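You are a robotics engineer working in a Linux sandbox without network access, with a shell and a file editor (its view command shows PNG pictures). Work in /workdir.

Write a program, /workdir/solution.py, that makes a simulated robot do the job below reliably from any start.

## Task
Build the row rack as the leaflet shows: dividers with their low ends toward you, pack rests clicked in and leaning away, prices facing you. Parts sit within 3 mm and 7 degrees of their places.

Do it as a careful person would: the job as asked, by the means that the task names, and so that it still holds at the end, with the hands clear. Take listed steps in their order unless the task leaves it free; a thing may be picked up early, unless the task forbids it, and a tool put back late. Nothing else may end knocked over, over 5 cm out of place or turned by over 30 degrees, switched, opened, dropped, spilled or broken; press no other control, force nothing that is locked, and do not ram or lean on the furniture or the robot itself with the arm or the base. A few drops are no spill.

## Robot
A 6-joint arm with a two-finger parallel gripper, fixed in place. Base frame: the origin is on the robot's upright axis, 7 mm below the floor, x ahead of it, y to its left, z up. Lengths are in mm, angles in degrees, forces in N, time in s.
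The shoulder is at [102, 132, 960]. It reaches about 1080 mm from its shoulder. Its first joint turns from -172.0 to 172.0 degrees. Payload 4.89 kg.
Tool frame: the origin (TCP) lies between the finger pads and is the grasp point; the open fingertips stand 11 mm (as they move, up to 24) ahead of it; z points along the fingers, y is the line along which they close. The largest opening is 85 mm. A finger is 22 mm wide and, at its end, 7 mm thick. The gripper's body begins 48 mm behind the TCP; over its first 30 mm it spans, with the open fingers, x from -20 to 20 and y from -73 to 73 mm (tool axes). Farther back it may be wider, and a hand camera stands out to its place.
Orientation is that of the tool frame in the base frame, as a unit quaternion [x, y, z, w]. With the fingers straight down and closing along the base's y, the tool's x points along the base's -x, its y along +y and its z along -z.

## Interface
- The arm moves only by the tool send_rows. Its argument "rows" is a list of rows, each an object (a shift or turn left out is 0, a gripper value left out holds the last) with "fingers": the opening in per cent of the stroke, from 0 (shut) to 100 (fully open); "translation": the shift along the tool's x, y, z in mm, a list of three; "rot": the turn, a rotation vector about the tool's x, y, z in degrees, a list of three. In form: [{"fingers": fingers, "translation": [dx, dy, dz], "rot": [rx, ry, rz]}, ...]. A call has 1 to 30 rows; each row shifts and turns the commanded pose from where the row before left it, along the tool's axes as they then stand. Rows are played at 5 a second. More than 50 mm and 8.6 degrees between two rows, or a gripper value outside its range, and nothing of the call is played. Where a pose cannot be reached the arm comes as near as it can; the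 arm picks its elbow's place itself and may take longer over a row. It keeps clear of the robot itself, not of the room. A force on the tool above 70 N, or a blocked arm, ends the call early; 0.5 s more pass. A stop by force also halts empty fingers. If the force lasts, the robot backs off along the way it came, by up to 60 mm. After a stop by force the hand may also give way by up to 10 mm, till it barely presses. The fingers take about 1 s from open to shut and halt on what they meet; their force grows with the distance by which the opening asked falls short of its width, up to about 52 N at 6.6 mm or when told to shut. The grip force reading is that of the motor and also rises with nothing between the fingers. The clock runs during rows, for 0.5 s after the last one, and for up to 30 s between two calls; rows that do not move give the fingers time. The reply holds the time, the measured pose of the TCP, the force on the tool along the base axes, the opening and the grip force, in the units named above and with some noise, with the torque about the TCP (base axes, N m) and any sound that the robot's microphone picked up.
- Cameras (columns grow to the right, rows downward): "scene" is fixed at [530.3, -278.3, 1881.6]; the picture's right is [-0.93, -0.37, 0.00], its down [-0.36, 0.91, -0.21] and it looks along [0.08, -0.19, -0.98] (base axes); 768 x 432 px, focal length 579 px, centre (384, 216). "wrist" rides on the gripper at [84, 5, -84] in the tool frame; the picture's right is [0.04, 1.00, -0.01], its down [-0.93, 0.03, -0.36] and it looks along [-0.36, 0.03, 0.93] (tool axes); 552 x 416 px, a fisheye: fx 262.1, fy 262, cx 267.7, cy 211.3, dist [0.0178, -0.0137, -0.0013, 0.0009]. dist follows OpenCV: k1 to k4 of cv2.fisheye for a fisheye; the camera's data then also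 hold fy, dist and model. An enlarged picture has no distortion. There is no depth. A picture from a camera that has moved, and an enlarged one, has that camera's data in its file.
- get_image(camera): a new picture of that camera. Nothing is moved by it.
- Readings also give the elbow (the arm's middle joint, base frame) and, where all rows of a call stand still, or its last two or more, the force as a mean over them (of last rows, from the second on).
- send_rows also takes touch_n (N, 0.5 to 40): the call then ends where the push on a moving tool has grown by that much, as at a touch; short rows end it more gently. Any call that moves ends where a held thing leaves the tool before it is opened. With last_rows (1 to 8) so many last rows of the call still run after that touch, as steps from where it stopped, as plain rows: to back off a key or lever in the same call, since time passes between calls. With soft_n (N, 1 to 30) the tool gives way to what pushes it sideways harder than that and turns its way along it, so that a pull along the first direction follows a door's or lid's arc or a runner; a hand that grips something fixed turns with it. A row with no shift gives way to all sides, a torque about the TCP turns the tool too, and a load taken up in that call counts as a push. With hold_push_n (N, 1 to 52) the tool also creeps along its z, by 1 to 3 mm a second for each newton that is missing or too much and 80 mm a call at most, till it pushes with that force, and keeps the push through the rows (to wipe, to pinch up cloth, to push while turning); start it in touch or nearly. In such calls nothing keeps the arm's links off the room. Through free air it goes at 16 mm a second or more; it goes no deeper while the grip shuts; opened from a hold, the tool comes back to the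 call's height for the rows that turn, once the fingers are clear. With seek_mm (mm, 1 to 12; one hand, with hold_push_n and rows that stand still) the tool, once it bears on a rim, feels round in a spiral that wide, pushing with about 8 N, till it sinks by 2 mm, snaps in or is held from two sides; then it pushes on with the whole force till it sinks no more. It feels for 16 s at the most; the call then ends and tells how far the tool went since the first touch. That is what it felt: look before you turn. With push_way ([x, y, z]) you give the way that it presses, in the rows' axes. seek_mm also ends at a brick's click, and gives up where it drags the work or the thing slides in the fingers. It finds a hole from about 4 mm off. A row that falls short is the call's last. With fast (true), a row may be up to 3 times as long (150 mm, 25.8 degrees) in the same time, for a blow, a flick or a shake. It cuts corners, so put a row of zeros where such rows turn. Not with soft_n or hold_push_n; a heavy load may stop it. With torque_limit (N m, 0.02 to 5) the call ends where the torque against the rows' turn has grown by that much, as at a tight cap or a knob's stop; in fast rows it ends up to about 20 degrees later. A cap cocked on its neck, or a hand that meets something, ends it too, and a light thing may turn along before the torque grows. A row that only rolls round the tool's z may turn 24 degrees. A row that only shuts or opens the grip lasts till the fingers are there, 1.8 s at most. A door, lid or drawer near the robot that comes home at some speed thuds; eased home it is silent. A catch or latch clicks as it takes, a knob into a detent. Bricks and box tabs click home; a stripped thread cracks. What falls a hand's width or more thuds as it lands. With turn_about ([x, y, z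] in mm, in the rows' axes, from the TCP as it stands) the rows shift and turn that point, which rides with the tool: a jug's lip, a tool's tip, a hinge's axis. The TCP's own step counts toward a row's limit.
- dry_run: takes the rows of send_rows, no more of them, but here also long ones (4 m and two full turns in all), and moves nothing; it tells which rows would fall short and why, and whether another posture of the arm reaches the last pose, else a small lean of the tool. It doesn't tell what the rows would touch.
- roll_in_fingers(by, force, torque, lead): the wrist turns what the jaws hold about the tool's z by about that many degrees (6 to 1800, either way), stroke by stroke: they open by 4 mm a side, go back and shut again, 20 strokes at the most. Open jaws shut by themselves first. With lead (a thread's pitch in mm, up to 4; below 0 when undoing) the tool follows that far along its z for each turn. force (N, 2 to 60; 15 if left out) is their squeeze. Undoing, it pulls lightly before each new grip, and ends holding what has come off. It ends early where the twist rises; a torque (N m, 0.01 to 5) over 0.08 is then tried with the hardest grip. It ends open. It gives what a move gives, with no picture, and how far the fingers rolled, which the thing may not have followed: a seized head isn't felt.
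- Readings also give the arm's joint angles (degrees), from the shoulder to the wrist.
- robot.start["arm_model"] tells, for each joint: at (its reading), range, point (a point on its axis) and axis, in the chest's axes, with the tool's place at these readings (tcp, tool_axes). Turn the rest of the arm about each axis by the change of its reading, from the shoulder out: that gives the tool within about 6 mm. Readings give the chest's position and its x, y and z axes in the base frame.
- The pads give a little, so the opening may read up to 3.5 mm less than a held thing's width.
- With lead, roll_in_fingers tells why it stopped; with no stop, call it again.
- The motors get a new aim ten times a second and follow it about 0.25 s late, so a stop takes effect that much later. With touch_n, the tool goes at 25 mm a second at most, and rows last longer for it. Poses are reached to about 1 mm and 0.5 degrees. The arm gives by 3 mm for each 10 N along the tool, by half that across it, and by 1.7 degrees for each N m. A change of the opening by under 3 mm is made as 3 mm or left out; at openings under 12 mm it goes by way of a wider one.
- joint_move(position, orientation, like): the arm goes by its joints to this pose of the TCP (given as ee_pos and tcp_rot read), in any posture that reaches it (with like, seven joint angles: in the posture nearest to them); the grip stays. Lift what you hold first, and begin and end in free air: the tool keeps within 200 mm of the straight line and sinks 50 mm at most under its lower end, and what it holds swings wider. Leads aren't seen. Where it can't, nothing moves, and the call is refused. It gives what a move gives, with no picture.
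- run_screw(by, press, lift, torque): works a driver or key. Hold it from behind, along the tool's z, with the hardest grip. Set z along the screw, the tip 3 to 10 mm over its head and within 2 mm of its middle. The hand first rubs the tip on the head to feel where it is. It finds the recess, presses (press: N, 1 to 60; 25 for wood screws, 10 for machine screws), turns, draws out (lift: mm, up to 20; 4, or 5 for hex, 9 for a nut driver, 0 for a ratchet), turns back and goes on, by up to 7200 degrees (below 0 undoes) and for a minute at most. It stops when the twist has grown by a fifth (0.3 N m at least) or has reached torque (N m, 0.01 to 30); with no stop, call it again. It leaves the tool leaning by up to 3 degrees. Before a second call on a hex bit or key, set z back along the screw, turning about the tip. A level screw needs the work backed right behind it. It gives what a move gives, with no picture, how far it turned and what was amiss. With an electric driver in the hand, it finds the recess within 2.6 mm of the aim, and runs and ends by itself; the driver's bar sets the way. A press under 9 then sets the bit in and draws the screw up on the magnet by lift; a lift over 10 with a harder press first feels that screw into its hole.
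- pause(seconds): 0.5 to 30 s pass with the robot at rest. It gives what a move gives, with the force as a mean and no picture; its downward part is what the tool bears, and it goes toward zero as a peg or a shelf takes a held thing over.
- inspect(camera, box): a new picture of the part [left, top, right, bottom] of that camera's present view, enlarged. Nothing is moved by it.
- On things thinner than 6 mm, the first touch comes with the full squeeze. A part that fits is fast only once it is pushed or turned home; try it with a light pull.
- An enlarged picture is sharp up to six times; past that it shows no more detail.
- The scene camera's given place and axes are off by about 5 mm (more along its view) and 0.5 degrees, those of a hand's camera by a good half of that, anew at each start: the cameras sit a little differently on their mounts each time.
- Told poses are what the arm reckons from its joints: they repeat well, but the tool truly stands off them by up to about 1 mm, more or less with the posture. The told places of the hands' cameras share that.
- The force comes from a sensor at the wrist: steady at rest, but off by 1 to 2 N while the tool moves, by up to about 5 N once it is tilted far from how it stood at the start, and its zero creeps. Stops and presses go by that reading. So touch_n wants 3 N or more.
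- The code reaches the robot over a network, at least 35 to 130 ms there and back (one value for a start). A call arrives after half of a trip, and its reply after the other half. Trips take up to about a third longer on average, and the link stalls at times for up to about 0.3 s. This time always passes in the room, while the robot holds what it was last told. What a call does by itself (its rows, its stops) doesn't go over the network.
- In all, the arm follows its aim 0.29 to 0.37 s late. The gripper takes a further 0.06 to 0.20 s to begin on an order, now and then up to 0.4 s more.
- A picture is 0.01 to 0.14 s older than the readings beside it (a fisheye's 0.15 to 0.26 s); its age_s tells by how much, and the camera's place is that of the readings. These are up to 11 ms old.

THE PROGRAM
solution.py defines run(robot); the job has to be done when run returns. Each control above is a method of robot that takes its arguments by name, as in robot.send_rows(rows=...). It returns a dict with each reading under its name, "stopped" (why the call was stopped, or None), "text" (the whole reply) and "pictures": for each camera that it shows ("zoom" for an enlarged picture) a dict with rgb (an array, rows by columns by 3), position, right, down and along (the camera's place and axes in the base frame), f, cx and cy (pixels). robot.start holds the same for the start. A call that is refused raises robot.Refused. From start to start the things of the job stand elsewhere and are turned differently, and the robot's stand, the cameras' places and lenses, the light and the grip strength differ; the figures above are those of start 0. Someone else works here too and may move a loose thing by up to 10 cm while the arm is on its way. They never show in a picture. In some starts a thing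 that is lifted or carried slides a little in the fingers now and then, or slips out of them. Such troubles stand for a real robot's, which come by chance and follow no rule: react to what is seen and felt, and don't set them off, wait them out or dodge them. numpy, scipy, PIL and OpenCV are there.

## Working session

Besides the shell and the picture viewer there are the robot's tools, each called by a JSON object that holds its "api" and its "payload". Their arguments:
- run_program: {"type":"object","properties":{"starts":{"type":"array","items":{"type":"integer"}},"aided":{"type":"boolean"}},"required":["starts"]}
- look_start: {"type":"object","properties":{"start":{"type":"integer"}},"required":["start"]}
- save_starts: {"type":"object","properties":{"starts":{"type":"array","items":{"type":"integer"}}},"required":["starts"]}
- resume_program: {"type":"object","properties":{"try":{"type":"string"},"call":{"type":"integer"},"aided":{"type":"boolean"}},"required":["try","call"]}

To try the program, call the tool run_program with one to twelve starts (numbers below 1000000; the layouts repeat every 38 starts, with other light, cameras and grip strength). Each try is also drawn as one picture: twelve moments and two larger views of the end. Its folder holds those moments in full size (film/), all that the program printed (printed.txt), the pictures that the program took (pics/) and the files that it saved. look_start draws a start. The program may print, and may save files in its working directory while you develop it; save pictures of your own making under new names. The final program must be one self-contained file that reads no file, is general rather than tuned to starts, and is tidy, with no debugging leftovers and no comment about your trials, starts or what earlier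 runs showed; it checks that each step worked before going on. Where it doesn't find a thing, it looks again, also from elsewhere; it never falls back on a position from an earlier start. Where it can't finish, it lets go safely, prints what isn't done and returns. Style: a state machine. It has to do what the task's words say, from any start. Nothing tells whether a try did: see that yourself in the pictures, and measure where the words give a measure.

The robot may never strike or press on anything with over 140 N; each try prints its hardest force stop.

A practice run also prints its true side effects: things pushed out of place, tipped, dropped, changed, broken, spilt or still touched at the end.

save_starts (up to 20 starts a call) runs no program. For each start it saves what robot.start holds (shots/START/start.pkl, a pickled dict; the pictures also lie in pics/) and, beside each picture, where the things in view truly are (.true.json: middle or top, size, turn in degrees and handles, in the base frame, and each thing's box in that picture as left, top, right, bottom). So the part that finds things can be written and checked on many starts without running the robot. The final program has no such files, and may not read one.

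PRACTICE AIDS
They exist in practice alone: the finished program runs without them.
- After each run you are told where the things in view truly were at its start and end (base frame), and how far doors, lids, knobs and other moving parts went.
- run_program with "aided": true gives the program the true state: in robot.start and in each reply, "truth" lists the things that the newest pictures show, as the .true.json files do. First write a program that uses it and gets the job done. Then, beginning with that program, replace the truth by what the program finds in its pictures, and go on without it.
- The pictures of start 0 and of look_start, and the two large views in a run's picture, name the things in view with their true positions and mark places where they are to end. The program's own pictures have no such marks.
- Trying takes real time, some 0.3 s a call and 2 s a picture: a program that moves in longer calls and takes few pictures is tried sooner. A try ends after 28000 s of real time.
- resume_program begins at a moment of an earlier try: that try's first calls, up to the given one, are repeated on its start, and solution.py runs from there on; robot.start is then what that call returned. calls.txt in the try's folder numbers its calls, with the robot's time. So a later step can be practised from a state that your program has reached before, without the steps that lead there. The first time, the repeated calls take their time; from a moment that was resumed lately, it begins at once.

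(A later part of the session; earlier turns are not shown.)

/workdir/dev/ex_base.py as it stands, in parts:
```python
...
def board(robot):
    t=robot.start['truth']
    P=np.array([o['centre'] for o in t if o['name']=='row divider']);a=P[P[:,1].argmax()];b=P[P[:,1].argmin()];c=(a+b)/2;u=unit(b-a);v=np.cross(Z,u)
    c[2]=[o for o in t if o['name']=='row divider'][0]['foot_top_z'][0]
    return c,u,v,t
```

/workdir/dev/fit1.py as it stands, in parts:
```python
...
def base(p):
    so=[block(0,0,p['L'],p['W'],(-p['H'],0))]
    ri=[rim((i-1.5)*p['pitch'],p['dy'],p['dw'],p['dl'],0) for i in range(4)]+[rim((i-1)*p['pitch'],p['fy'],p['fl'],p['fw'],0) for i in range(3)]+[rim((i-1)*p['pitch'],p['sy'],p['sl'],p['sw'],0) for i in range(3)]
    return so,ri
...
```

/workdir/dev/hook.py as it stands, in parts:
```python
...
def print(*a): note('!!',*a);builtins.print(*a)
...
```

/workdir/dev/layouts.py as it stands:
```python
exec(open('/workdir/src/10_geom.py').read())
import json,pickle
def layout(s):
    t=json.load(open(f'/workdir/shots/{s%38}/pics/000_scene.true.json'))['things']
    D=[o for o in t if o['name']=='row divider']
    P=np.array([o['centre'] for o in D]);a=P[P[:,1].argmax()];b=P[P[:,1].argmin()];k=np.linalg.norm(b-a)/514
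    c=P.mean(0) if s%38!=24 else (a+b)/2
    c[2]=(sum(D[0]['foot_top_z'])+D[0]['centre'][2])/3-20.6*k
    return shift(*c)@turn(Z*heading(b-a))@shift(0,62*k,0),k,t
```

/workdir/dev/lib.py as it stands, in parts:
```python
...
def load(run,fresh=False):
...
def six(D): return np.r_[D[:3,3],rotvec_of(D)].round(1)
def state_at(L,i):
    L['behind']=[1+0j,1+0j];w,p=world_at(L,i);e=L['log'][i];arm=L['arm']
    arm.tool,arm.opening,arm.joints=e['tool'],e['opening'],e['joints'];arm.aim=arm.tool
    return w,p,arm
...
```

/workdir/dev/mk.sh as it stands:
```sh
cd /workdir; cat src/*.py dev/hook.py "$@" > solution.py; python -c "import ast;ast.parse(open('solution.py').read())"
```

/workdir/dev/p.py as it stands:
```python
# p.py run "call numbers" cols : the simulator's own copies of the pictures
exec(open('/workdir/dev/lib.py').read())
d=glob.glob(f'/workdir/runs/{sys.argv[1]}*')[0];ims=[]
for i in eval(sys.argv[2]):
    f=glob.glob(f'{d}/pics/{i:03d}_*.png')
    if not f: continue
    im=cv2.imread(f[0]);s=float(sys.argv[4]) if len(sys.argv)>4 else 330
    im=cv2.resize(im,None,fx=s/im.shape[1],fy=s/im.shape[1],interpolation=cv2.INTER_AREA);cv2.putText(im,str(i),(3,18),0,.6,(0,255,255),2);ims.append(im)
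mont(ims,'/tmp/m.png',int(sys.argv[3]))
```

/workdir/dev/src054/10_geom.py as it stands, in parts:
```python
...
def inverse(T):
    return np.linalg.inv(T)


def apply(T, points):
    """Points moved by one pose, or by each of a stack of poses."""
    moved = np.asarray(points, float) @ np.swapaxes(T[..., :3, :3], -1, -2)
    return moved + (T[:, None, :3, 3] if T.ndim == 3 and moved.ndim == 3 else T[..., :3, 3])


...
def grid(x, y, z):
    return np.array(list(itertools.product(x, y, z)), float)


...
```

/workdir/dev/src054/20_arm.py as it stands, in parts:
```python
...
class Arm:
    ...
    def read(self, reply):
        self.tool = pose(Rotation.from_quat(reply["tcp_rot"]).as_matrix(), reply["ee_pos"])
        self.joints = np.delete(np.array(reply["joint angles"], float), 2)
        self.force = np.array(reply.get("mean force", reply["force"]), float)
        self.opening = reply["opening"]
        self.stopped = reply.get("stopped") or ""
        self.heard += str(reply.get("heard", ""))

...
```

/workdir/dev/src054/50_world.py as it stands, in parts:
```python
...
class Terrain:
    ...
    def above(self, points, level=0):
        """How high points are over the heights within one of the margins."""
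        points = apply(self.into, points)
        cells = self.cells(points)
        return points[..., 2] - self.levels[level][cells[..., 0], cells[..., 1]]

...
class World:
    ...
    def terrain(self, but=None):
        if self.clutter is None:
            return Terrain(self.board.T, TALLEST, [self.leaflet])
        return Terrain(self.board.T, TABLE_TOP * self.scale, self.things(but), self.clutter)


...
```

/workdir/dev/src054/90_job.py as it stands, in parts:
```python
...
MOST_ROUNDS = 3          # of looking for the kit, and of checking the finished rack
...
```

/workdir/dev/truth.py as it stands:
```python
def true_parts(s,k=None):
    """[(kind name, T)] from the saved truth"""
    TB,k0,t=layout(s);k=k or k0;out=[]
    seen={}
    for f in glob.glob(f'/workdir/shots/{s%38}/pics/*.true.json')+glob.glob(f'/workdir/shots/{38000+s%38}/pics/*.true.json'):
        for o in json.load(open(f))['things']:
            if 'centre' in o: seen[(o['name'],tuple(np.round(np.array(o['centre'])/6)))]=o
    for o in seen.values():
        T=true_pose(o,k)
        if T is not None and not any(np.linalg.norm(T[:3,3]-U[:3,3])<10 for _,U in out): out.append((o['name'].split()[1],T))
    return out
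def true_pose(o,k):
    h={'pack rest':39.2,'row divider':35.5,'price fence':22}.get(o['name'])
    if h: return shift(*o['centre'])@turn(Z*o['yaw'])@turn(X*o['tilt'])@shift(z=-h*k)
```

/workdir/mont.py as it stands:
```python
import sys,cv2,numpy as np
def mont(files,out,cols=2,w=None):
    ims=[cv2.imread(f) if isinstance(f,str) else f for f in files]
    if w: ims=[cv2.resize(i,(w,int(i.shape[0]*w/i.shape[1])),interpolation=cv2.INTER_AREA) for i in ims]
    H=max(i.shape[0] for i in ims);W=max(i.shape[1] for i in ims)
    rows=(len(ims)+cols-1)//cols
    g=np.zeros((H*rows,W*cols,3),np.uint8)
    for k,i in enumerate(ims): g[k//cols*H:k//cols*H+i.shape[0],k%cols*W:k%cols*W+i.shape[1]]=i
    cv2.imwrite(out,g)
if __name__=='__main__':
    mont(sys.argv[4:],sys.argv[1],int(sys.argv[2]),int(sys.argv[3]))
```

{"api": "run_program", "payload": {"starts": [228037,266000,266001,266002,266003,266004,266005,266006,266008,266009,266010,266011]}}

```text
start 228037: the program ran to its end; ended at 1104 s after 680 calls; force stops 0; side effects: none; picture: runs/056_start228037/film.png
truly, at the start (base frame, mm): row divider middle [849.0, -136.0, 789.0], turned 140.0 degrees; row divider middle [819.0, -171.0, 789.0], turned 140.0 degrees; row divider middle [555.0, -486.0, 789.0], turned -40.0 degrees; row divider middle [525.0, -522.0, 789.0], turned 140.0 degrees; price fence middle [613.0, -272.0, 772.0], turned 51.0 degrees; price fence middle [532.0, -352.0, 772.0], turned 65.0 degrees; price fence middle [701.0, -188.0, 775.0], turned 50.0 degrees; pack rest middle [983.0, -225.0, 757.0], turned 136.0 degrees; pack rest middle [552.0, -628.0, 749.0], turned -139.0 degrees; pack rest middle [425.0, -473.0, 757.0], turned 10.0 degrees; row rack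 parts board middle [708.0, -347.0, 755.0], turned -130.0 degrees; row rack base middle [733.0, -368.0, 759.0], turned -130.0 degrees
truly, at the end (base frame, mm): row divider middle [833.0, -255.0, 792.0], turned -40.0 degrees; row divider middle [768.0, -332.0, 792.0], turned -40.0 degrees; row divider middle [643.0, -483.0, 792.0], turned -40.0 degrees; row divider middle [705.0, -408.0, 792.0], turned -40.0 degrees; price fence middle [758.0, -260.0, 779.0], turned -130.0 degrees; price fence middle [695.0, -335.0, 779.0], turned -130.0 degrees; price fence middle [632.0, -411.0, 779.0], turned -130.0 degrees; pack rest middle [748.0, -380.0, 797.0], turned -130.0 degrees; pack rest middle [685.0, -455.0, 797.0], turned -130.0 degrees; pack rest middle [812.0, -304.0, 797.0], turned -130.0 degrees
The rack is built.

start 266000: the program ran to its end; ended at 1138 s after 723 calls; force stops 0; side effects: none; picture: runs/056_start266000/film.png
truly, at the start (base frame, mm): row divider middle [820.0, -406.0, 793.0], turned 123.0 degrees; row divider middle [781.0, -432.0, 793.0], turned 123.0 degrees; row divider middle [435.0, -659.0, 793.0], turned 123.0 degrees; row divider middle [396.0, -685.0, 793.0], turned 123.0 degrees; price fence middle [566.0, -453.0, 777.0], turned 43.0 degrees; price fence middle [466.0, -543.0, 780.0], turned 33.0 degrees; price fence middle [662.0, -414.0, 780.0], turned 33.0 degrees; pack rest middle [973.0, -484.0, 754.0], turned 90.0 degrees; pack rest middle [477.0, -850.0, 759.0], turned 20.0 degrees; pack rest middle [346.0, -770.0, 754.0], turned 134.0 degrees; row rack parts board middle [624.0, -569.0, 759.0], turned -147.0 degrees
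truly, at the end (base frame, mm): row divider middle [769.0, -517.0, 797.0], turned -57.0 degrees; row divider middle [685.0, -572.0, 797.0], turned -57.0 degrees; row divider middle [519.0, -682.0, 797.0], turned -57.0 degrees; row divider middle [603.0, -626.0, 797.0], turned -57.0 degrees; price fence middle [697.0, -499.0, 783.0], turned -147.0 degrees; price fence middle [613.0, -554.0, 783.0], turned -147.0 degrees; price fence middle [531.0, -609.0, 783.0], turned -147.0 degrees; pack rest middle [735.0, -558.0, 801.0], turned -147.0 degrees; pack rest middle [652.0, -612.0, 801.0], turned -147.0 degrees; pack rest middle [569.0, -667.0, 801.0], turned -147.0 degrees
The rack is built.

start 266001: the program ran to its end; ended at 1049 s after 660 calls; force stops 0; side effects: none; picture: runs/056_start266001/film.png
truly, at the start (base frame, mm): row divider middle [682.0, 379.0, 792.0], turned -7.0 degrees; row divider middle [676.0, 331.0, 792.0], turned 173.0 degrees; row divider middle [624.0, -95.0, 792.0], turned 173.0 degrees; row divider middle [618.0, -143.0, 792.0], turned 173.0 degrees; price fence middle [553.0, 7.0, 778.0], turned 83.0 degrees; price fence middle [557.0, 252.0, 775.0], turned 98.0 degrees; price fence middle [568.0, 128.0, 778.0], turned 83.0 degrees; pack rest middle [894.0, 386.0, 751.0], turned 176.0 degrees; pack rest middle [800.0, -166.0, 758.0], turned 120.0 degrees; pack rest middle [476.0, -143.0, 756.0], turned 44.0 degrees
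truly, at the end (base frame, mm): row divider middle [735.0, 263.0, 796.0], turned -7.0 degrees; row divider middle [723.0, 159.0, 796.0], turned -7.0 degrees; row divider middle [698.0, -47.0, 796.0], turned -7.0 degrees; row divider middle [710.0, 56.0, 796.0], turned -7.0 degrees; price fence middle [673.0, 218.0, 782.0], turned -97.0 degrees; price fence middle [661.0, 116.0, 782.0], turned -97.0 degrees; price fence middle [649.0, 13.0, 782.0], turned -97.0 degrees; pack rest middle [720.0, 5.0, 801.0], turned -97.0 degrees; pack rest middle [745.0, 210.0, 801.0], turned -97.0 degrees; pack rest middle [732.0, 107.0, 801.0], turned -97.0 degrees
PUT: the part slipped out of the fingers
The rack is built.

start 266002: the program ran to its end; ended at 1008 s after 656 calls; force stops 0; side effects: none; picture: runs/056_start266002/film.png
truly, at the start (base frame, mm): row divider middle [922.0, -135.0, 786.0], turned 133.0 degrees; row divider middle [888.0, -166.0, 786.0], turned 133.0 degrees; row divider middle [591.0, -444.0, 786.0], turned 133.0 degrees; row divider middle [557.0, -475.0, 786.0], turned 133.0 degrees; price fence middle [617.0, -330.0, 770.0], turned -137.0 degrees; price fence middle [677.0, -236.0, 770.0], turned -140.0 degrees; price fence middle [760.0, -159.0, 770.0], turned 45.0 degrees; pack rest middle [968.0, -278.0, 762.0], turned 126.0 degrees; pack rest middle [843.0, -431.0, 754.0], turned -137.0 degrees; pack rest middle [338.0, -527.0, 747.0], turned 132.0 degrees
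truly, at the end (base frame, mm): row divider middle [891.0, -250.0, 790.0], turned -47.0 degrees; row divider middle [818.0, -318.0, 790.0], turned -47.0 degrees; row divider middle [748.0, -384.0, 790.0], turned -47.0 degrees; row divider middle [676.0, -450.0, 790.0], turned -47.0 degrees; price fence middle [818.0, -245.0, 777.0], turned -137.0 degrees; price fence middle [745.0, -312.0, 777.0], turned -137.0 degrees; price fence middle [675.0, -379.0, 777.0], turned -137.0 degrees; pack rest middle [793.0, -362.0, 794.0], turned -137.0 degrees; pack rest middle [721.0, -429.0, 794.0], turned -137.0 degrees; pack rest middle [864.0, -295.0, 794.0], turned -137.0 degrees; glue shelf middle [367.0, -216.0, 751.0], turned -152.0 degrees; thumb nut middle [499.0, -534.0, 747.0], turned 174.0 degrees
The rack is built.

start 266003: the program ran to its end; ended at 1265 s after 736 calls; force stops 0; side effects: none; picture: runs/056_start266003/film.png
truly, at the start (base frame, mm): row divider middle [820.0, -192.0, 782.0], turned 130.0 degrees; row divider middle [783.0, -224.0, 782.0], turned 130.0 degrees; row divider middle [449.0, -508.0, 782.0], turned 130.0 degrees; row divider middle [412.0, -541.0, 782.0], turned 130.0 degrees; price fence middle [561.0, -302.0, 768.0], turned 40.0 degrees; price fence middle [467.0, -383.0, 768.0], turned 40.0 degrees; price fence middle [656.0, -221.0, 768.0], turned 40.0 degrees; pack rest middle [938.0, -242.0, 746.0], turned 107.0 degrees; pack rest middle [503.0, -668.0, 749.0], turned -102.0 degrees; pack rest middle [376.0, -594.0, 740.0], turned 45.0 degrees; yellow t-shirt middle [366.0, -769.0, 770.0], its own corners (two of the hem, then the upper outer ends) [[319.0, -699.0, 735.0], [391.0, -757.0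, 735.0], [299.0, -848.0, 734.0], [385.0, -677.0, 735.0]], the middle of its top edge [370.0, -881.0, 740.0], 17% lying open
truly, at the end (base frame, mm): row divider middle [782.0, -315.0, 786.0], turned -50.0 degrees; row divider middle [702.0, -384.0, 786.0], turned -50.0 degrees; row divider middle [542.0, -520.0, 786.0], turned -50.0 degrees; row divider middle [619.0, -454.0, 786.0], turned -50.0 degrees; price fence middle [704.0, -306.0, 772.0], turned -139.0 degrees; price fence middle [624.0, -375.0, 772.0], turned -139.0 degrees; price fence middle [543.0, -443.0, 772.0], turned -140.0 degrees; pack rest middle [751.0, -362.0, 791.0], turned -140.0 degrees; pack rest middle [671.0, -431.0, 791.0], turned -139.0 degrees; pack rest middle [591.0, -499.0, 791.0], turned -139.0 degrees
The rack is built.

start 266004: the program ran to its end; ended at 1715 s after 982 calls; force stops 0; side effects: none; picture: runs/056_start266004/film.png
truly, at the start (base frame, mm): row divider middle [722.0, 314.0, 796.0], turned 166.0 degrees; row divider middle [711.0, 268.0, 796.0], turned 166.0 degrees; row divider middle [609.0, -139.0, 796.0], turned 166.0 degrees; row divider middle [598.0, -185.0, 796.0], turned 166.0 degrees; price fence middle [581.0, 84.0, 782.0], turned 76.0 degrees; price fence middle [552.0, -32.0, 782.0], turned 76.0 degrees; price fence middle [610.0, 199.0, 782.0], turned 76.0 degrees; pack rest middle [815.0, 351.0, 761.0], turned -156.0 degrees; pack rest middle [675.0, -209.0, 764.0], turned 158.0 degrees; pack rest middle [514.0, -234.0, 756.0], turned -95.0 degrees; row rack base middle [720.0, 49.0, 766.0], turned -104.0 degrees; row rack parts board middle [688.0, 57.0, 761.0], turned -104.0 degrees; row rack leaflet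 middle [948.0, -10.0, 883.0], turned -105.0 degrees; yellow t-shirt middle [689.0, -409.0, 786.0], its own corners (two of the hem, then the upper outer ends) [[610.0, -379.0, 750.0], [703.0, -384.0, 750.0], [681.0, -511.0, 750.0], [651.0, -322.0, 750.0]], the middle of its top edge [758.0, -497.0, 756.0], 17% lying open
truly, at the end (base frame, mm): row divider middle [736.0, 95.0, 800.0], turned -14.0 degrees; row divider middle [760.0, 195.0, 800.0], turned -14.0 degrees; row divider middle [687.0, -99.0, 800.0], turned -14.0 degrees; row divider middle [712.0, -2.0, 800.0], turned -14.0 degrees; price fence middle [696.0, 160.0, 786.0], turned -104.0 degrees; price fence middle [670.0, 62.0, 786.0], turned -104.0 degrees; price fence middle [646.0, -36.0, 786.0], turned -104.0 degrees; pack rest middle [763.0, 142.0, 804.0], turned -104.0 degrees; pack rest middle [714.0, -53.0, 804.0], turned -104.0 degrees; pack rest middle [739.0, 45.0, 804.0], turned -104.0 degrees; row rack parts board middle [688.0, 57.0, 761.0], turned -104.0 degrees
PUT: the part slipped out of the fingers
PUT: the part slipped out of the fingers
PUT: the divider did not go in
The rack is built.

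start 266005: the program ran to its end; ended at 1110 s after 685 calls; force stops 0; side effects: none; picture: runs/056_start266005/film.png
truly, at the start (base frame, mm): row divider middle [681.0, -285.0, 780.0], turned 130.0 degrees; row divider middle [645.0, -316.0, 780.0], turned -50.0 degrees; row divider middle [334.0, -581.0, 780.0], turned 130.0 degrees; row divider middle [299.0, -611.0, 780.0], turned 130.0 degrees; price fence middle [367.0, -466.0, 763.0], turned -139.0 degrees; price fence middle [421.0, -377.0, 763.0], turned -134.0 degrees; price fence middle [527.0, -313.0, 766.0], turned 40.0 degrees; pack rest middle [788.0, -304.0, 744.0], turned 115.0 degrees; pack rest middle [450.0, -683.0, 749.0], turned 142.0 degrees; pack rest middle [185.0, -589.0, 740.0], turned -113.0 degrees; yellow t-shirt middle [238.0, -850.0, 771.0], its own corners (two of the hem, then the upper outer ends) [[192.0, -780.0, 735.0], [264.0, -837.0, 735.0], [172.0, -928.0, 735.0], [258.0, -757.0, 735.0]], the middle of its top edge [243.0, -961.0, 741.0], 17% lying open
truly, at the end (base frame, mm): row divider middle [639.0, -399.0, 783.0], turned -49.0 degrees; row divider middle [564.0, -465.0, 783.0], turned -49.0 degrees; row divider middle [415.0, -595.0, 783.0], turned -49.0 degrees; row divider middle [489.0, -530.0, 783.0], turned -49.0 degrees; price fence middle [567.0, -391.0, 770.0], turned -139.0 degrees; price fence middle [492.0, -456.0, 770.0], turned -139.0 degrees; price fence middle [418.0, -520.0, 770.0], turned -139.0 degrees; pack rest middle [464.0, -573.0, 788.0], turned -139.0 degrees; pack rest middle [538.0, -508.0, 788.0], turned -139.0 degrees; pack rest middle [612.0, -443.0, 788.0], turned -138.0 degrees; row rack parts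 board middle [508.0, -469.0, 746.0], turned -140.0 degrees
The rack is built.

start 266006: the program ran to its end; ended at 2518 s after 930 calls; force stops 0; side effects: none; picture: runs/056_start266006/film.png
truly, at the start (base frame, mm): row divider middle [769.0, -342.0, 788.0], turned 131.0 degrees; row divider middle [734.0, -372.0, 788.0], turned 131.0 degrees; row divider middle [426.0, -637.0, 788.0], turned 131.0 degrees; row divider middle [391.0, -668.0, 788.0], turned 131.0 degrees; price fence middle [441.0, -520.0, 775.0], turned -139.0 degrees; price fence middle [529.0, -445.0, 775.0], turned -139.0 degrees; price fence middle [616.0, -369.0, 775.0], turned 41.0 degrees; pack rest middle [854.0, -377.0, 755.0], turned -45.0 degrees; pack rest middle [490.0, -830.0, 754.0], turned -99.0 degrees; pack rest middle [265.0, -645.0, 749.0], turned 75.0 degrees; row rack parts board middle [598.0, -526.0, 754.0], turned -139.0 degrees; row rack base middle [619.0, -550.0, 759.0], turned -139.0 degrees
truly, at the end (base frame, mm): row divider middle [734.0, -456.0, 792.0], turned -49.0 degrees; row divider middle [659.0, -520.0, 792.0], turned -49.0 degrees; row divider middle [510.0, -648.0, 792.0], turned -49.0 degrees; row divider middle [586.0, -584.0, 792.0], turned -49.0 degrees; price fence middle [662.0, -448.0, 778.0], turned -139.0 degrees; price fence middle [587.0, -512.0, 778.0], turned -139.0 degrees; price fence middle [513.0, -577.0, 778.0], turned -139.0 degrees; pack rest middle [855.0, -376.0, 755.0], turned -46.0 degrees; pack rest middle [706.0, -500.0, 796.0], turned -139.0 degrees; pack rest middle [632.0, -564.0, 796.0], turned -139.0 degrees
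DRAG: there is no clear way for the arm
DRAG: there is no clear way for the arm
DRAG: there is no clear way for the arm
DRAG: there is no clear way for the arm
DRAG: there is no clear way for the arm
DRAG: there is no clear way for the arm
DRAG: there is no clear way for the arm
DRAG: there is no clear way for the arm
DRAG: there is no clear way for the arm
DRAG: there is no clear way for the arm
DRAG: there is no clear way for the arm
DRAG: there is no clear way for the arm
DRAG: there is no clear way for the arm
DRAG: there is no clear way for the arm
DRAG: there is no clear way for the arm
DRAG: there is no clear way for the arm
DRAG: there is no clear way for the arm
DRAG: there is no clear way for the arm
DRAG: there is no clear way for the arm
DRAG: there is no clear way for the arm
DRAG: there is no clear way for the arm
DRAG: there is no clear way for the arm
DRAG: there is no clear way for the arm
DRAG: there is no clear way for the arm
DRAG: there is no clear way for the arm
DRAG: there is no clear way for the arm
DRAG: there is no clear way for the arm
DRAG: there is no clear way for the arm
PLAN: there is no way to take the pack rest home
DRAG: there is no clear way for the arm
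Not fitted: pack rest

start 266008: the program ran to its end; ended at 1072 s after 659 calls; force stops 0; side effects: none; picture: runs/056_start266008/film.png
truly, at the start (base frame, mm): row divider middle [642.0, 458.0, 783.0], turned 2.0 degrees; row divider middle [643.0, 411.0, 783.0], turned -178.0 degrees; row divider middle [655.0, -6.0, 783.0], turned -178.0 degrees; row divider middle [656.0, -53.0, 783.0], turned -178.0 degrees; price fence middle [569.0, 200.0, 769.0], turned 92.0 degrees; price fence middle [557.0, 77.0, 766.0], turned 94.0 degrees; price fence middle [548.0, 311.0, 766.0], turned 92.0 degrees; pack rest middle [700.0, 523.0, 748.0], turned 125.0 degrees; pack rest middle [753.0, -102.0, 748.0], turned -88.0 degrees; pack rest middle [525.0, -90.0, 747.0], turned -161.0 degrees
truly, at the end (base frame, mm): row divider middle [709.0, 350.0, 787.0], turned 1.0 degrees; row divider middle [712.0, 253.0, 787.0], turned 1.0 degrees; row divider middle [717.0, 48.0, 787.0], turned 1.0 degrees; row divider middle [714.0, 151.0, 787.0], turned 1.0 degrees; price fence middle [655.0, 299.0, 773.0], turned -89.0 degrees; price fence middle [658.0, 199.0, 773.0], turned -89.0 degrees; price fence middle [660.0, 99.0, 773.0], turned -89.0 degrees; pack rest middle [730.0, 101.0, 791.0], turned -89.0 degrees; pack rest middle [728.0, 201.0, 791.0], turned -89.0 degrees; pack rest middle [725.0, 302.0, 791.0], turned -89.0 degrees; stand pillar middle [571.0, -244.0, 745.0], turned -176.0 degrees; row rack parts board middle [678.0, 203.0, 748.0], turned -88.0 degrees
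The rack is built.

start 266009: the program ran to its end; ended at 1094 s after 690 calls; force stops 0; side effects: none; picture: runs/056_start266009/film.png
truly, at the start (base frame, mm): row divider middle [920.0, -329.0, 792.0], turned 122.0 degrees; row divider middle [878.0, -355.0, 792.0], turned 122.0 degrees; row divider middle [509.0, -582.0, 792.0], turned 122.0 degrees; row divider middle [467.0, -607.0, 792.0], turned 122.0 degrees; price fence middle [650.0, -397.0, 777.0], turned 32.0 degrees; price fence middle [545.0, -461.0, 777.0], turned 32.0 degrees; price fence middle [755.0, -332.0, 777.0], turned 32.0 degrees; pack rest middle [959.0, -499.0, 759.0], turned 92.0 degrees; pack rest middle [510.0, -759.0, 757.0], turned -81.0 degrees; pack rest middle [203.0, -734.0, 750.0], turned -50.0 degrees; stand pillar middle [519.0, -223.0, 752.0], turned -136.0 degrees
truly, at the end (base frame, mm): row divider middle [775.0, -499.0, 796.0], turned -58.0 degrees; row divider middle [685.0, -554.0, 796.0], turned -58.0 degrees; row divider middle [864.0, -443.0, 796.0], turned -58.0 degrees; row divider middle [598.0, -607.0, 796.0], turned -58.0 degrees; price fence middle [789.0, -423.0, 781.0], turned -148.0 degrees; price fence middle [699.0, -477.0, 781.0], turned -149.0 degrees; price fence middle [610.0, -532.0, 781.0], turned -148.0 degrees; pack rest middle [826.0, -485.0, 800.0], turned -149.0 degrees; pack rest middle [649.0, -594.0, 800.0], turned -148.0 degrees; pack rest middle [738.0, -540.0, 800.0], turned -148.0 degrees; glue shelf middle [290.0, -530.0, 752.0], turned 116.0 degrees; stand pillar middle [519.0, -223.0, 752.0], turned -136.0 degrees
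The rack is built.

start 266010: the program ran to its end; ended at 1684 s after 892 calls; force stops 0; side effects: none; picture: runs/056_start266010/film.png
truly, at the start (base frame, mm): row divider middle [691.0, -380.0, 785.0], turned 124.0 degrees; row divider middle [651.0, -407.0, 785.0], turned -56.0 degrees; row divider middle [302.0, -641.0, 785.0], turned 124.0 degrees; row divider middle [262.0, -668.0, 785.0], turned 124.0 degrees; price fence middle [332.0, -523.0, 771.0], turned -146.0 degrees; price fence middle [530.0, -390.0, 771.0], turned 34.0 degrees; price fence middle [415.0, -449.0, 768.0], turned 34.0 degrees; pack rest middle [801.0, -427.0, 745.0], turned -132.0 degrees; pack rest middle [309.0, -794.0, 753.0], turned 75.0 degrees; pack rest middle [209.0, -691.0, 749.0], turned 72.0 degrees; row rack parts board middle [492.0, -548.0, 750.0], turned -146.0 degrees
truly, at the end (base frame, mm): row divider middle [637.0, -493.0, 789.0], turned -56.0 degrees; row divider middle [552.0, -548.0, 789.0], turned -57.0 degrees; row divider middle [384.0, -660.0, 789.0], turned -57.0 degrees; row divider middle [470.0, -603.0, 789.0], turned -56.0 degrees; price fence middle [565.0, -474.0, 775.0], turned -147.0 degrees; price fence middle [480.0, -529.0, 775.0], turned -146.0 degrees; price fence middle [396.0, -585.0, 775.0], turned -146.0 degrees; pack rest middle [604.0, -533.0, 793.0], turned -146.0 degrees; pack rest middle [435.0, -645.0, 793.0], turned -147.0 degrees; pack rest middle [520.0, -589.0, 793.0], turned -147.0 degrees
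TAKE: there is no clear way for the arm
TAKE: there is no clear way for the arm
PUT: the part slipped out of the fingers
PUT: the pack rest did not go in
PUT: the part slipped out of the fingers
The rack is built.

start 266011: the program ran to its end; ended at 1939 s after 984 calls; force stops 0; side effects: none; picture: runs/056_start266011/film.png
truly, at the start (base frame, mm): row divider middle [800.0, -312.0, 783.0], turned -44.0 degrees; row divider middle [767.0, -346.0, 783.0], turned -44.0 degrees; row divider middle [474.0, -648.0, 783.0], turned -44.0 degrees; row divider middle [440.0, -682.0, 783.0], turned -44.0 degrees; price fence middle [562.0, -440.0, 769.0], turned -134.0 degrees; price fence middle [478.0, -525.0, 769.0], turned -134.0 degrees; price fence middle [645.0, -355.0, 769.0], turned -134.0 degrees; pack rest middle [967.0, -380.0, 742.0], turned 56.0 degrees; pack rest middle [540.0, -816.0, 750.0], turned -44.0 degrees; pack rest middle [322.0, -674.0, 742.0], turned 2.0 degrees
truly, at the end (base frame, mm): row divider middle [769.0, -430.0, 790.0], turned -45.0 degrees; row divider middle [698.0, -502.0, 795.0], turned -45.0 degrees; row divider middle [555.0, -645.0, 806.0], turned -45.0 degrees; row divider middle [627.0, -574.0, 801.0], turned -45.0 degrees; price fence middle [693.0, -430.0, 775.0], turned -135.0 degrees; price fence middle [621.0, -501.0, 780.0], turned -135.0 degrees; price fence middle [550.0, -573.0, 785.0], turned -135.0 degrees; pack rest middle [743.0, -478.0, 798.0], turned -135.0 degrees; pack rest middle [601.0, -621.0, 809.0], turned -135.0 degrees; pack rest middle [672.0, -550.0, 804.0], turned -135.0 degrees; stand pillar middle [482.0, -610.0, 753.0], turned -118.0 degrees
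The rack is built.
```

```bash
cd /workdir; cat src/30_vision.py | sed -n '/^class View/,/^def /p'; sed -n '/^class Eyes/,/^def /p' src/30_vision.py; head -30 runs/055_start228027/calls.txt | tr '\n' ';'; cat runs/055_start228027/pics/028_zoom.json; ls runs/055_start228027/pics/*.png | wc -l; ls runs/056_start266006/pics/*.png | wc -l; cat dev/smoke.py
```

```text
class View:
    """A picture without distortion, its camera, and what of the robot stands in its way."""

    def __init__(self, picture, mount, tint, arm):
        self.rgb, self.blurred = np.asarray(picture["rgb"], np.uint8), {}
        self.size = np.array(self.rgb.shape[1::-1])
        self.f, self.centre = picture["f"], np.array([picture["cx"], picture["cy"]]) - 0.5
        self.told, self.mount, self.tint = camera_pose(picture), mount, tint
        self.in_front = [Thing(arm.hand(arm.opening).shape, arm.tool)]
        self.spheres = arm.kinematics.spheres(arm.joints[None])[0]

    @property
    def tone(self):
        return np.sqrt(self.rgb.astype(np.float32) + 4)

    @property
    def camera(self):
        return self.told @ twist(self.mount)

    @property
    def eye(self):
        return self.camera[:3, 3]

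    def project(self, points, camera=None):
        seen = apply(inverse(self.camera if camera is None else camera), points)
        return self.f * seen[..., :2] / np.maximum(seen[..., 2:], 1) + self.centre

    def rays(self, uv):
        return np.insert((uv - self.centre) / self.f, 2, 1, axis=-1) @ self.camera[:3, :3].T

    def magnification(self, point):
        """Pixels to a millimetre at a point."""
        return self.f / max(apply(inverse(self.camera), point)[2], 0.5 * np.linalg.norm(point - self.eye))

    def shows(self, points, others=()):
        """Which points lie in the picture with neither the robot nor other things before them."""
        uv, eye = self.project(points), self.eye
        shown = np.all((uv > 3) & (uv < self.size - 4), axis=-1)
        points = points[shown]
        along = unit(points - eye) @ (self.spheres - eye).T
        beside = dot(self.spheres - eye, self.spheres - eye) - along ** 2
        clear = ~np.any((along > 0) & (beside < LINK_RADIUS ** 2), axis=-1)
        for thing in self.in_front:
            clear &= ~thing.hides(eye, points, grow=1.0)
        for thing in others:
            clear &= ~thing.hides(eye, points)
        shown[shown] = clear
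        return shown

    def colours(self, points):
        uv = np.clip(np.round(self.project(points)), 0, self.size - 1).astype(int)
        return self.rgb[uv[..., 1], uv[..., 0]] / self.tint

    def evidence(self, likeness, cell, known):
        """Coarse maps (0 to 255) of the edges in each direction, and last of a likeness, in cells of some pixels.

        Edges at the known pixels belong to other things and count no more than those that are out of sight.
        """
        def shrink(image):
            image = cv2.GaussianBlur(image, (0, 0), max(0.45 * cell, 0.6))
            size = tuple(np.ceil(self.size / cell).astype(int).tolist())
            return cv2.warpAffine(image, np.eye(2, 3) / cell, size, borderMode=cv2.BORDER_REPLICATE)

        tone = shrink(self.tone)
        gx, gy = (cv2.Sobel(tone, cv2.CV_32F, *order) / 4 for order in ((1, 0), (0, 1)))
        xx, xy, yy = dot(gx, gx), dot(gx, gy), dot(gy, gy)
        strength = np.sqrt(np.hypot(xx - yy, 2 * xy))
        strength = np.maximum(strength - 0.75 * cv2.GaussianBlur(strength, (0, 0), 1.5), 0)
        strength = strength / (strength + 0.45)
        taken = np.zeros(strength.shape, np.uint8)
        taken[tuple(np.minimum(np.round(known[:, ::-1] / cell), np.array(taken.shape) - 1).astype(int).T)] = 1
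        strength = np.where(cv2.dilate(taken, None), np.minimum(strength, UNSEEN), strength)
        direction = np.arctan2(2 * xy, xx - yy) / 2
        maps = [strength * np.cos(direction - np.pi * b / BINS) ** 8 for b in range(BINS)]
        maps = [np.maximum(m, 0.7 * cv2.dilate(m, None)) for m in maps] + [likeness(shrink(self.rgb) / self.tint)]
        maps = np.pad(maps, ((0, 0), (BORDER, BORDER), (BORDER, BORDER)), constant_values=UNSEEN)
        return (255 * maps).astype(np.uint8)

    def edges_near(self, uv, normals, reach, darkening):
        """Offsets (pixels) and strengths of the best edges along the normals; some have to darken that way."""
        step = max(1, round(reach / 12))
        if step not in self.blurred:
            self.blurred[step] = np.int16(GRADES * cv2.GaussianBlur(self.tone, (0, 0), 0.8 * step))
        tone = self.blurred[step]
        offsets = np.arange(-int(reach / step) - 2, int(reach / step) + 3) * step
        line = uv[:, None] + normals[:, None] * offsets[:, None]
        profile = sum(sample(tone, line + aside * normals[:, None, ::-1] * (1, -1)) for aside in (-2.5, 0, 2.5))
        slope = (profile[:, 2:] - profile[:, :-2]) / (3 * GRADES)
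        strength = np.linalg.norm(slope, axis=2)
        left, mid, right = strength[:, :-2], strength[:, 1:-1], strength[:, 2:]
        peak = (mid >= left) & (mid >= right) & ~(darkening[:, None] & (slope[:, 1:-1].sum(axis=2) > 0))
        best = (peak * np.sqrt(mid) * np.exp(-(offsets[2:-2] / reach) ** 2)).argmax(axis=1)
        left, mid, right, peak = (a[np.arange(len(best)), best] for a in (left, mid, right, peak))
        between = np.clip(0.5 * (left - right) / np.minimum(left - 2 * mid + right, -1e-6), -1, 1)
        return offsets[2:-2][best] + step * between, mid * peak


class Eyes:
    """Takes enlarged pictures of places, and keeps how each camera is found to sit and to tint what it sees."""

    def __init__(self, robot, arm):
        self.robot, self.arm = robot, arm
        self.lenses = robot.start["pictures"]
        self.mounts = {"wrist": np.zeros(6), "scene": np.zeros(6)}
        self.tints = {"wrist": np.ones(3), "scene": np.ones(3)}

    @property
    def scene_camera(self):
        return camera_pose(self.lenses["scene"]) @ twist(self.mounts["scene"])

    def pixels(self, camera, points):
        """Where points fall in a camera's whole picture, and that picture's size."""
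        lens = self.lenses[camera]
        seen = apply(inverse(self.scene_camera if camera == "scene" else self.arm.tool @ self.arm.camera), points)
        angle = np.minimum(np.arctan2(np.linalg.norm(seen[..., :2], axis=-1), seen[..., 2]), 0.9)
        radius = np.tan(angle) if camera == "scene" else angle
        uv = lens["f"] * unit(seen[..., :2]) * radius[..., None] + (lens["cx"], lens["cy"])
        return uv, np.array(np.shape(lens["rgb"])[1::-1])

    def view(self, camera, picture):
        return View(picture, self.mounts[camera], self.tints[camera], self.arm)

    def whole_scene(self):
        return self.view("scene", self.robot.get_image(camera="scene")["pictures"]["scene"])

    def zoom(self, camera, points, margin=10.0):
        """An enlarged picture that holds the points with some millimetres around them."""
        around = np.reshape(points, (-1, 1, 3)) + margin * np.vstack([np.eye(3), -np.eye(3)])
        uv, size = self.pixels(camera, around.reshape(-1, 3))
        low, high = np.clip(uv.min(axis=0), 0, size), np.clip(uv.max(axis=0), 0, size)
        widest = size if camera == "scene" else np.full(2, 0.9 * size.min())
        half = widest / 2 * np.clip(((high - low) / widest).max(), 0.17, 1)
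        centre = np.clip((low + high) / 2, half, size - half)
        box = np.round([*(centre - half), *(centre + half)]).astype(int).tolist()
        return self.view(camera, self.robot.inspect(camera=camera, box=box)["pictures"]["zoom"])


# --------------------------------------------------------------------------- matching shapes to pictures

def outline_in(view, shape, T, others, camera=None):
class Eyes:
    """Takes enlarged pictures of places, and keeps how each camera is found to sit and to tint what it sees."""

    def __init__(self, robot, arm):
        self.robot, self.arm = robot, arm
        self.lenses = robot.start["pictures"]
        self.mounts = {"wrist": np.zeros(6), "scene": np.zeros(6)}
        self.tints = {"wrist": np.ones(3), "scene": np.ones(3)}

    @property
    def scene_camera(self):
        return camera_pose(self.lenses["scene"]) @ twist(self.mounts["scene"])

    def pixels(self, camera, points):
        """Where points fall in a camera's whole picture, and that picture's size."""
        lens = self.lenses[camera]
        seen = apply(inverse(self.scene_camera if camera == "scene" else self.arm.tool @ self.arm.camera), points)
        angle = np.minimum(np.arctan2(np.linalg.norm(seen[..., :2], axis=-1), seen[..., 2]), 0.9)
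        radius = np.tan(angle) if camera == "scene" else angle
        uv = lens["f"] * unit(seen[..., :2]) * radius[..., None] + (lens["cx"], lens["cy"])
        return uv, np.array(np.shape(lens["rgb"])[1::-1])

    def view(self, camera, picture):
        return View(picture, self.mounts[camera], self.tints[camera], self.arm)

    def whole_scene(self):
        return self.view("scene", self.robot.get_image(camera="scene")["pictures"]["scene"])

    def zoom(self, camera, points, margin=10.0):
        """An enlarged picture that holds the points with some millimetres around them."""
        around = np.reshape(points, (-1, 1, 3)) + margin * np.vstack([np.eye(3), -np.eye(3)])
        uv, size = self.pixels(camera, around.reshape(-1, 3))
        low, high = np.clip(uv.min(axis=0), 0, size), np.clip(uv.max(axis=0), 0, size)
        widest = size if camera == "scene" else np.full(2, 0.9 * size.min())
        half = widest / 2 * np.clip(((high - low) / widest).max(), 0.17, 1)
        centre = np.clip((low + high) / 2, half, size - half)
        box = np.round([*(centre - half), *(centre + half)]).astype(int).tolist()
        return self.view(camera, self.robot.inspect(camera=camera, box=box)["pictures"]["zoom"])


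# --------------------------------------------------------------------------- matching shapes to pictures

def outline_in(view, shape, T, others, camera=None):
1 0.1 s dry_run;2 2.3 s send_rows;3 2.4 s get_image;4 2.6 s inspect;5 3.0 s dry_run;6 7.0 s send_rows;7 7.1 s inspect;8 7.8 s inspect;9 8.4 s dry_run;10 12.3 s send_rows;11 12.4 s inspect;12 12.8 s inspect;13 13.2 s dry_run;14 18.4 s send_rows;15 18.5 s inspect;16 18.9 s inspect;17 19.5 s dry_run;18 23.6 s send_rows;19 23.7 s inspect;20 24.1 s inspect;21 26.3 s dry_run;22 30.3 s send_rows;23 30.4 s inspect;24 30.5 s dry_run;25 32.1 s send_rows;26 32.2 s inspect;27 32.3 s dry_run;28 34.1 s send_rows;29 34.2 s inspect;30 35.1 s dry_run;{"position": [398.4, 492.4, 1065.3], "right": [0.1262, 0.9901, -0.0609], "down": [0.9064, -0.0902, 0.4127], "along": [0.4031, -0.1074, -0.9088], "f": 245.3, "cx": 247.9, "cy": 298.7, "age_s": 0.2}179
245
# runs the built solution.py offline on a logged world with a perfect robot and stubbed vision
import sys,os
exec(open('/workdir/dev/lib.py').read())
run_,i=sys.argv[1].split(':');L=load(run_);i=int(i);os.makedirs('/tmp/smoke',exist_ok=True);os.chdir('/tmp/smoke')
exec(compile(open('/workdir/solution.py').read(),'solution.py','exec'))
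class R:
    Refused=type('Refused',(Exception,),{})
    def __init__(s): s.start=L['start'];s.T=L['log'][i]['tool'];s.o=85;s.t=0
    def dry_run(s,rows): return dict(text='')
    def send_rows(s,rows,**k):
        assert 1<=len(rows)<=30;json.dumps([rows,k]);T0=s.T;stop=None
        for r in rows:
            assert np.linalg.norm(r.get('translation',[0]))<=50 and np.linalg.norm(r.get('rot',[0]))<=8.6
            s.T=s.T@twist([*r.get('translation',(0,0,0)),*r.get('rot',(0,0,0))])
            if 'fingers' in r:
                o=r['fingers']*.85;s.o=(o+12 if o>0 else 3.9) if o<s.o and len(rows)==1 else o
        if 'touch_n' in k and s.T[2,3]<T0[2,3] and k['touch_n']!=8 and (b.mover.load or k['touch_n']==4): stop='touch';s.T=shift(z=6)@s.T
        s.t+=len(rows)/5+.5
        return dict(t=s.t,text='',stopped=stop,ee_pos=s.T[:3,3],tcp_rot=Rotation.from_matrix(s.T[:3,:3]).as_quat(),force=[0,0,0],opening=s.o,heard='snap' if 'hold_push_n' in k else '',**{'joint angles':np.insert(b.arm.kinematics.solve(s.T[None])[0][0],2,0)})
r=R();hooked='Spy' in globals();b=Builder(Spy(r) if hooked else r)
if hooked: B[0]=b
b.arm.read(r.send_rows([STILL]));b.arm.aim=b.arm.tool;L['arm']=b.arm
b.world=b.mover.world=world_at(L,i)[0]
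for p in b.world.parts[:3]: p.clicked=bool(p.home)
class V: index=0;eye=np.zeros(3)
b.eyes.zoom=lambda *a:V
still_there=track_host=lambda *a:True
measure_load=fit_load=lambda v,m,*a:Match(.9,m.load.T)
look_closely=lambda m,e,p,g:Match(.9,g,[])
best_match=lambda v,w,p,g:Match(.9,g[1],[])
find_hosts=lambda *a:None
turn_by_price=lambda v,w,p:setattr(p,"price_seen",True)
candidates_near=lambda m,e,p,s:[m.world.terrain().settled(p.kind,shift(*s)@shift(z=100)@p.kind.lying[0])]
b.survey=lambda:State.CHOOSE
b.run()
```

View /workdir/runs/055_start228027/pics/003_scene.png

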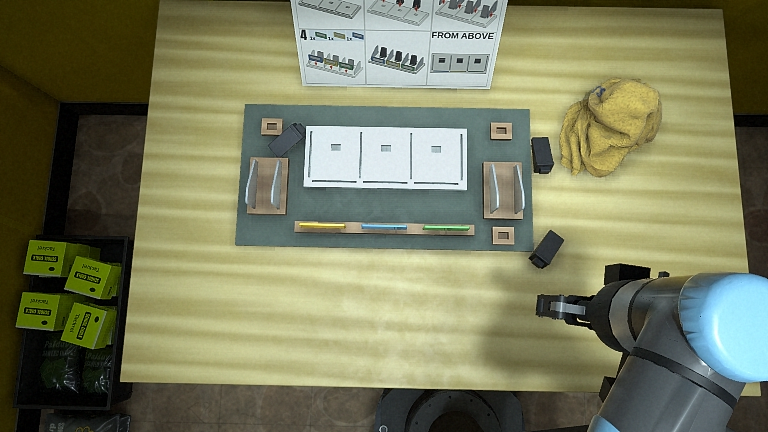

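```bash
cd /workdir && cat > dev/stop.py <<'EOF'

MOST_MISHAPS=1;MOST_ROUNDS=1
_ts=take_stock
def take_stock(views,world,raised):
    _ts(views,world,raised)
    for p in world.parts[3:]: p.tries=99
EOF
sh dev/mk.sh dev/stop.py
cat > /tmp/t3.py <<'EOF'
exec(open('/workdir/dev/lib.py').read())
for run in sorted(glob.glob('/workdir/runs/05[23]_*'))+sorted(glob.glob('/workdir/runs/04[2347]_*')):
  try: L=load(run.split('/')[-1])
  except Exception as e: continue
  w,p,arm=state_at(L,len(L['log'])-1)
  B=inverse(w.board.T)
  w.base.T=L['log'][[j for j,e in enumerate(L['log']) if e['tag']=='stock'][-1]]['world'][0]
  for q in w.parts: q.T=None
  out=[]
  for back in (20,30,40):
    behind = apply(w.base.T, w.scale * grid(range(-162, 163, 3), range(72, 64 + back, 3), [-12]))
    a=w.terrain().above(behind,2);out.append(round(float(a.min()),1))
  print(run[-15:],L['s']%38,six(B@w.leaflet.T)[:3],six(B@w.base.T)[:3],out,apply(B,behind[a.argmin()]).round())
EOF
python /tmp/t3.py | awk '{print}' | cut -c1-130 | grep -v "\[[0-9.]*, [0-9.]*, [0-9.]*\]"; python dev/p.py 055_start228032 "[int(f[-12:-9]) if 0 else int(os.path.basename(f).split('_')[0]) for f in sorted(glob.glob('/workdir/runs/055_start228032/pics/*.png'),key=lambda f:int(os.path.basename(f).split('_')[0]))[-60::3]]" 5 300
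```

```text
047_start152027 27 [ 23.8 158.3 -20.5] [0.  1.1 0.2] [-7.0, -7.0, -7.0] [111.  76. -12.]
047_start190011 11 [-66.2 147.4 -20.1] [ 0.5 -0.9 11.7] [-5.5, -5.5, -5.5] [106.  71.  10.]
```

View /tmp/m.png

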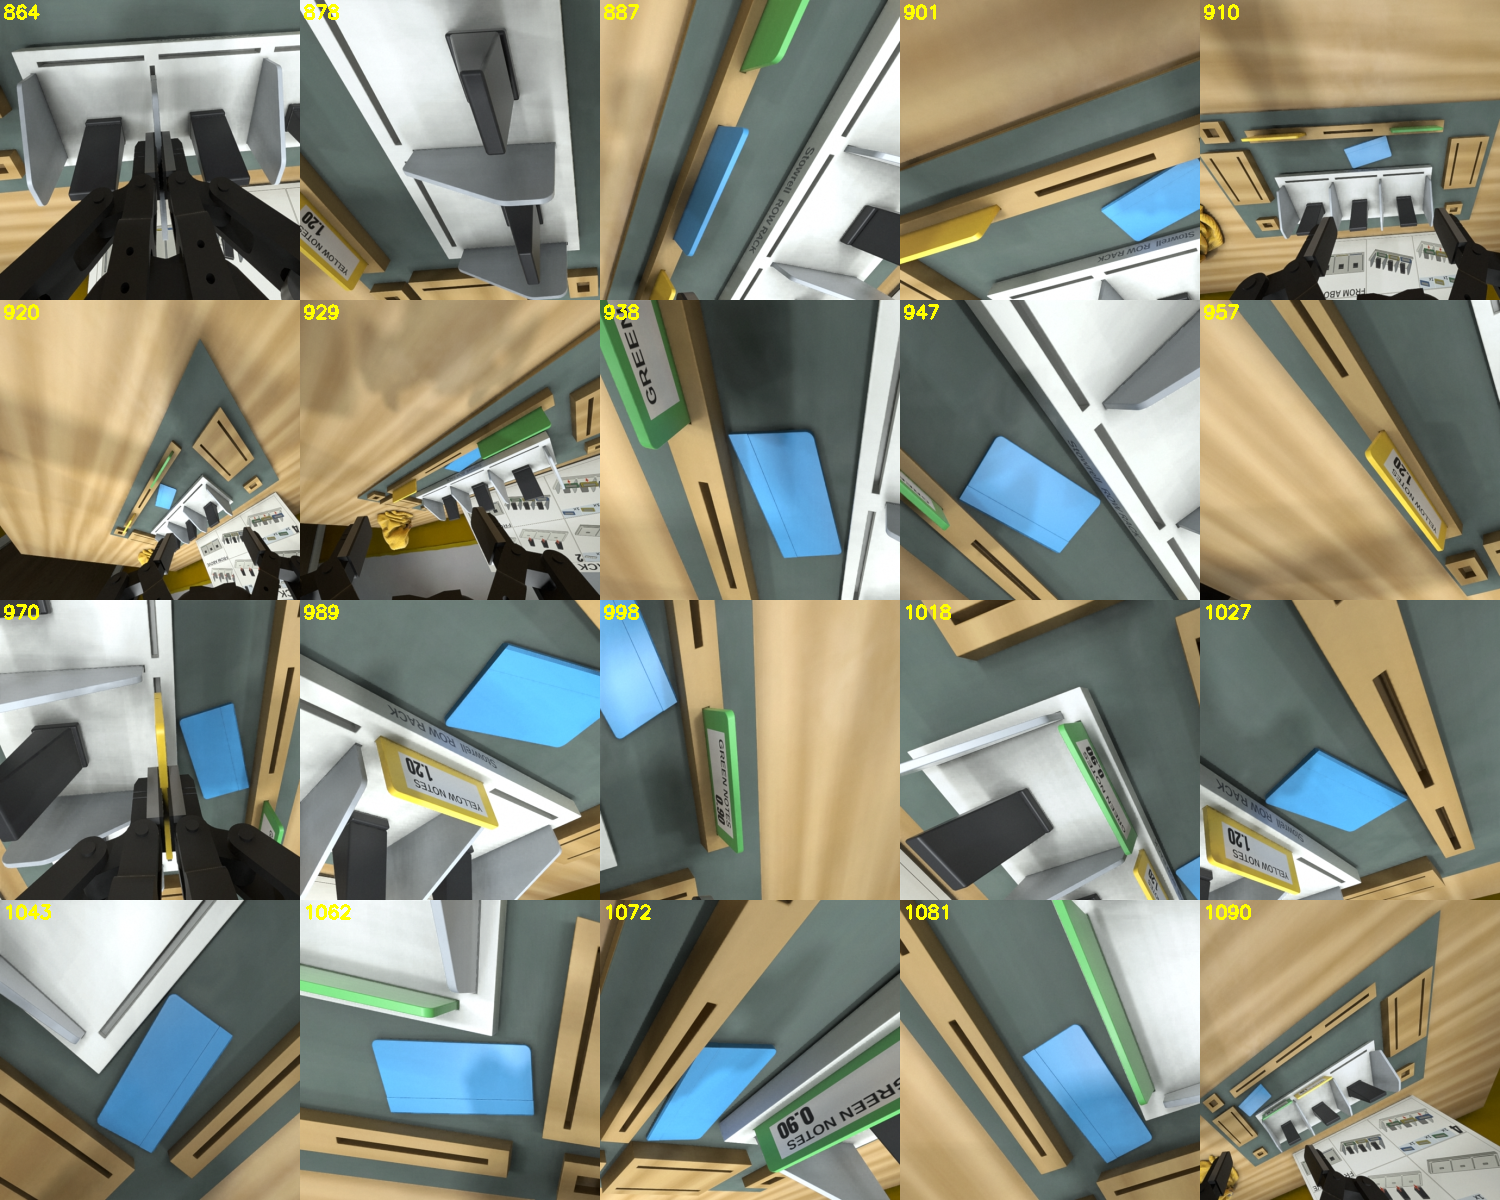

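{"api": "run_program", "payload": {"starts": [228027,266006]}}

```text
start 228027: the program ran to its end; ended at 147 s after 163 calls; force stops 0; side effects: none; picture: runs/057_start228027/film.png
truly, at the start (base frame, mm): row divider middle [685.0, 392.0, 779.0], turned 172.0 degrees; row divider middle [678.0, 345.0, 779.0], turned 172.0 degrees; row divider middle [624.0, -70.0, 779.0], turned 172.0 degrees; row divider middle [617.0, -118.0, 779.0], turned 172.0 degrees; price fence middle [571.0, 148.0, 765.0], turned 82.0 degrees; price fence middle [586.0, 266.0, 765.0], turned 82.0 degrees; price fence middle [555.0, 30.0, 765.0], turned 82.0 degrees; pack rest middle [773.0, 319.0, 753.0], turned -145.0 degrees; pack rest middle [684.0, -186.0, 739.0], turned 85.0 degrees; pack rest middle [493.0, -163.0, 739.0], turned 45.0 degrees; yellow t-shirt middle [734.0, -330.0, 769.0], its own corners (two of the hem, then the upper outer ends) [[652.0, -309.0, 733.0], [744.0, -303.0, 733.0], [737.0, -432.0, 733.0], [686.0, -248.0, 733.0]], the middle of its top edge [812.0, -409.0, 739.0], 17% lying open
truly, at the end (base frame, mm): row divider middle [685.0, 392.0, 779.0], turned 172.0 degrees; row divider middle [678.0, 345.0, 779.0], turned 172.0 degrees; row divider middle [624.0, -70.0, 779.0], turned 172.0 degrees; row divider middle [617.0, -118.0, 779.0], turned 172.0 degrees; price fence middle [571.0, 148.0, 765.0], turned 82.0 degrees; price fence middle [586.0, 266.0, 765.0], turned 82.0 degrees; price fence middle [555.0, 30.0, 765.0], turned 82.0 degrees; pack rest middle [773.0, 319.0, 753.0], turned -145.0 degrees; pack rest middle [684.0, -186.0, 739.0], turned 85.0 degrees; pack rest middle [493.0, -163.0, 739.0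], turned 45.0 degrees; row rack parts board middle [679.0, 133.0, 744.0], turned -98.0 degrees
STOCK: the colours on the leaflet can't be told apart
Not fitted: any part

start 266006: the program ran to its end; ended at 685 s after 442 calls; force stops 0; side effects: none; picture: runs/057_start266006/film.png
truly, at the start (base frame, mm): row divider middle [769.0, -342.0, 788.0], turned 131.0 degrees; row divider middle [734.0, -372.0, 788.0], turned 131.0 degrees; row divider middle [426.0, -637.0, 788.0], turned 131.0 degrees; row divider middle [391.0, -668.0, 788.0], turned 131.0 degrees; price fence middle [441.0, -520.0, 775.0], turned -139.0 degrees; price fence middle [529.0, -445.0, 775.0], turned -139.0 degrees; price fence middle [616.0, -369.0, 775.0], turned 41.0 degrees; pack rest middle [854.0, -377.0, 755.0], turned -45.0 degrees; pack rest middle [490.0, -830.0, 754.0], turned -99.0 degrees; pack rest middle [265.0, -645.0, 749.0], turned 75.0 degrees; row rack parts board middle [598.0, -526.0, 754.0], turned -139.0 degrees; row rack base middle [619.0, -550.0, 759.0], turned -139.0 degrees
truly, at the end (base frame, mm): row divider middle [769.0, -342.0, 788.0], turned 131.0 degrees; row divider middle [734.0, -372.0, 788.0], turned 131.0 degrees; row divider middle [426.0, -638.0, 788.0], turned 131.0 degrees; row divider middle [391.0, -668.0, 788.0], turned 131.0 degrees; price fence middle [441.0, -521.0, 775.0], turned -139.0 degrees; price fence middle [529.0, -445.0, 775.0], turned -139.0 degrees; price fence middle [616.0, -370.0, 775.0], turned 41.0 degrees; pack rest middle [706.0, -500.0, 796.0], turned -139.0 degrees; pack rest middle [632.0, -564.0, 796.0], turned -139.0 degrees; pack rest middle [557.0, -628.0, 796.0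], turned -139.0 degrees
DRAG: there is no clear way for the arm
Not fitted: divider, divider, divider, divider, fence, fence, fence
```

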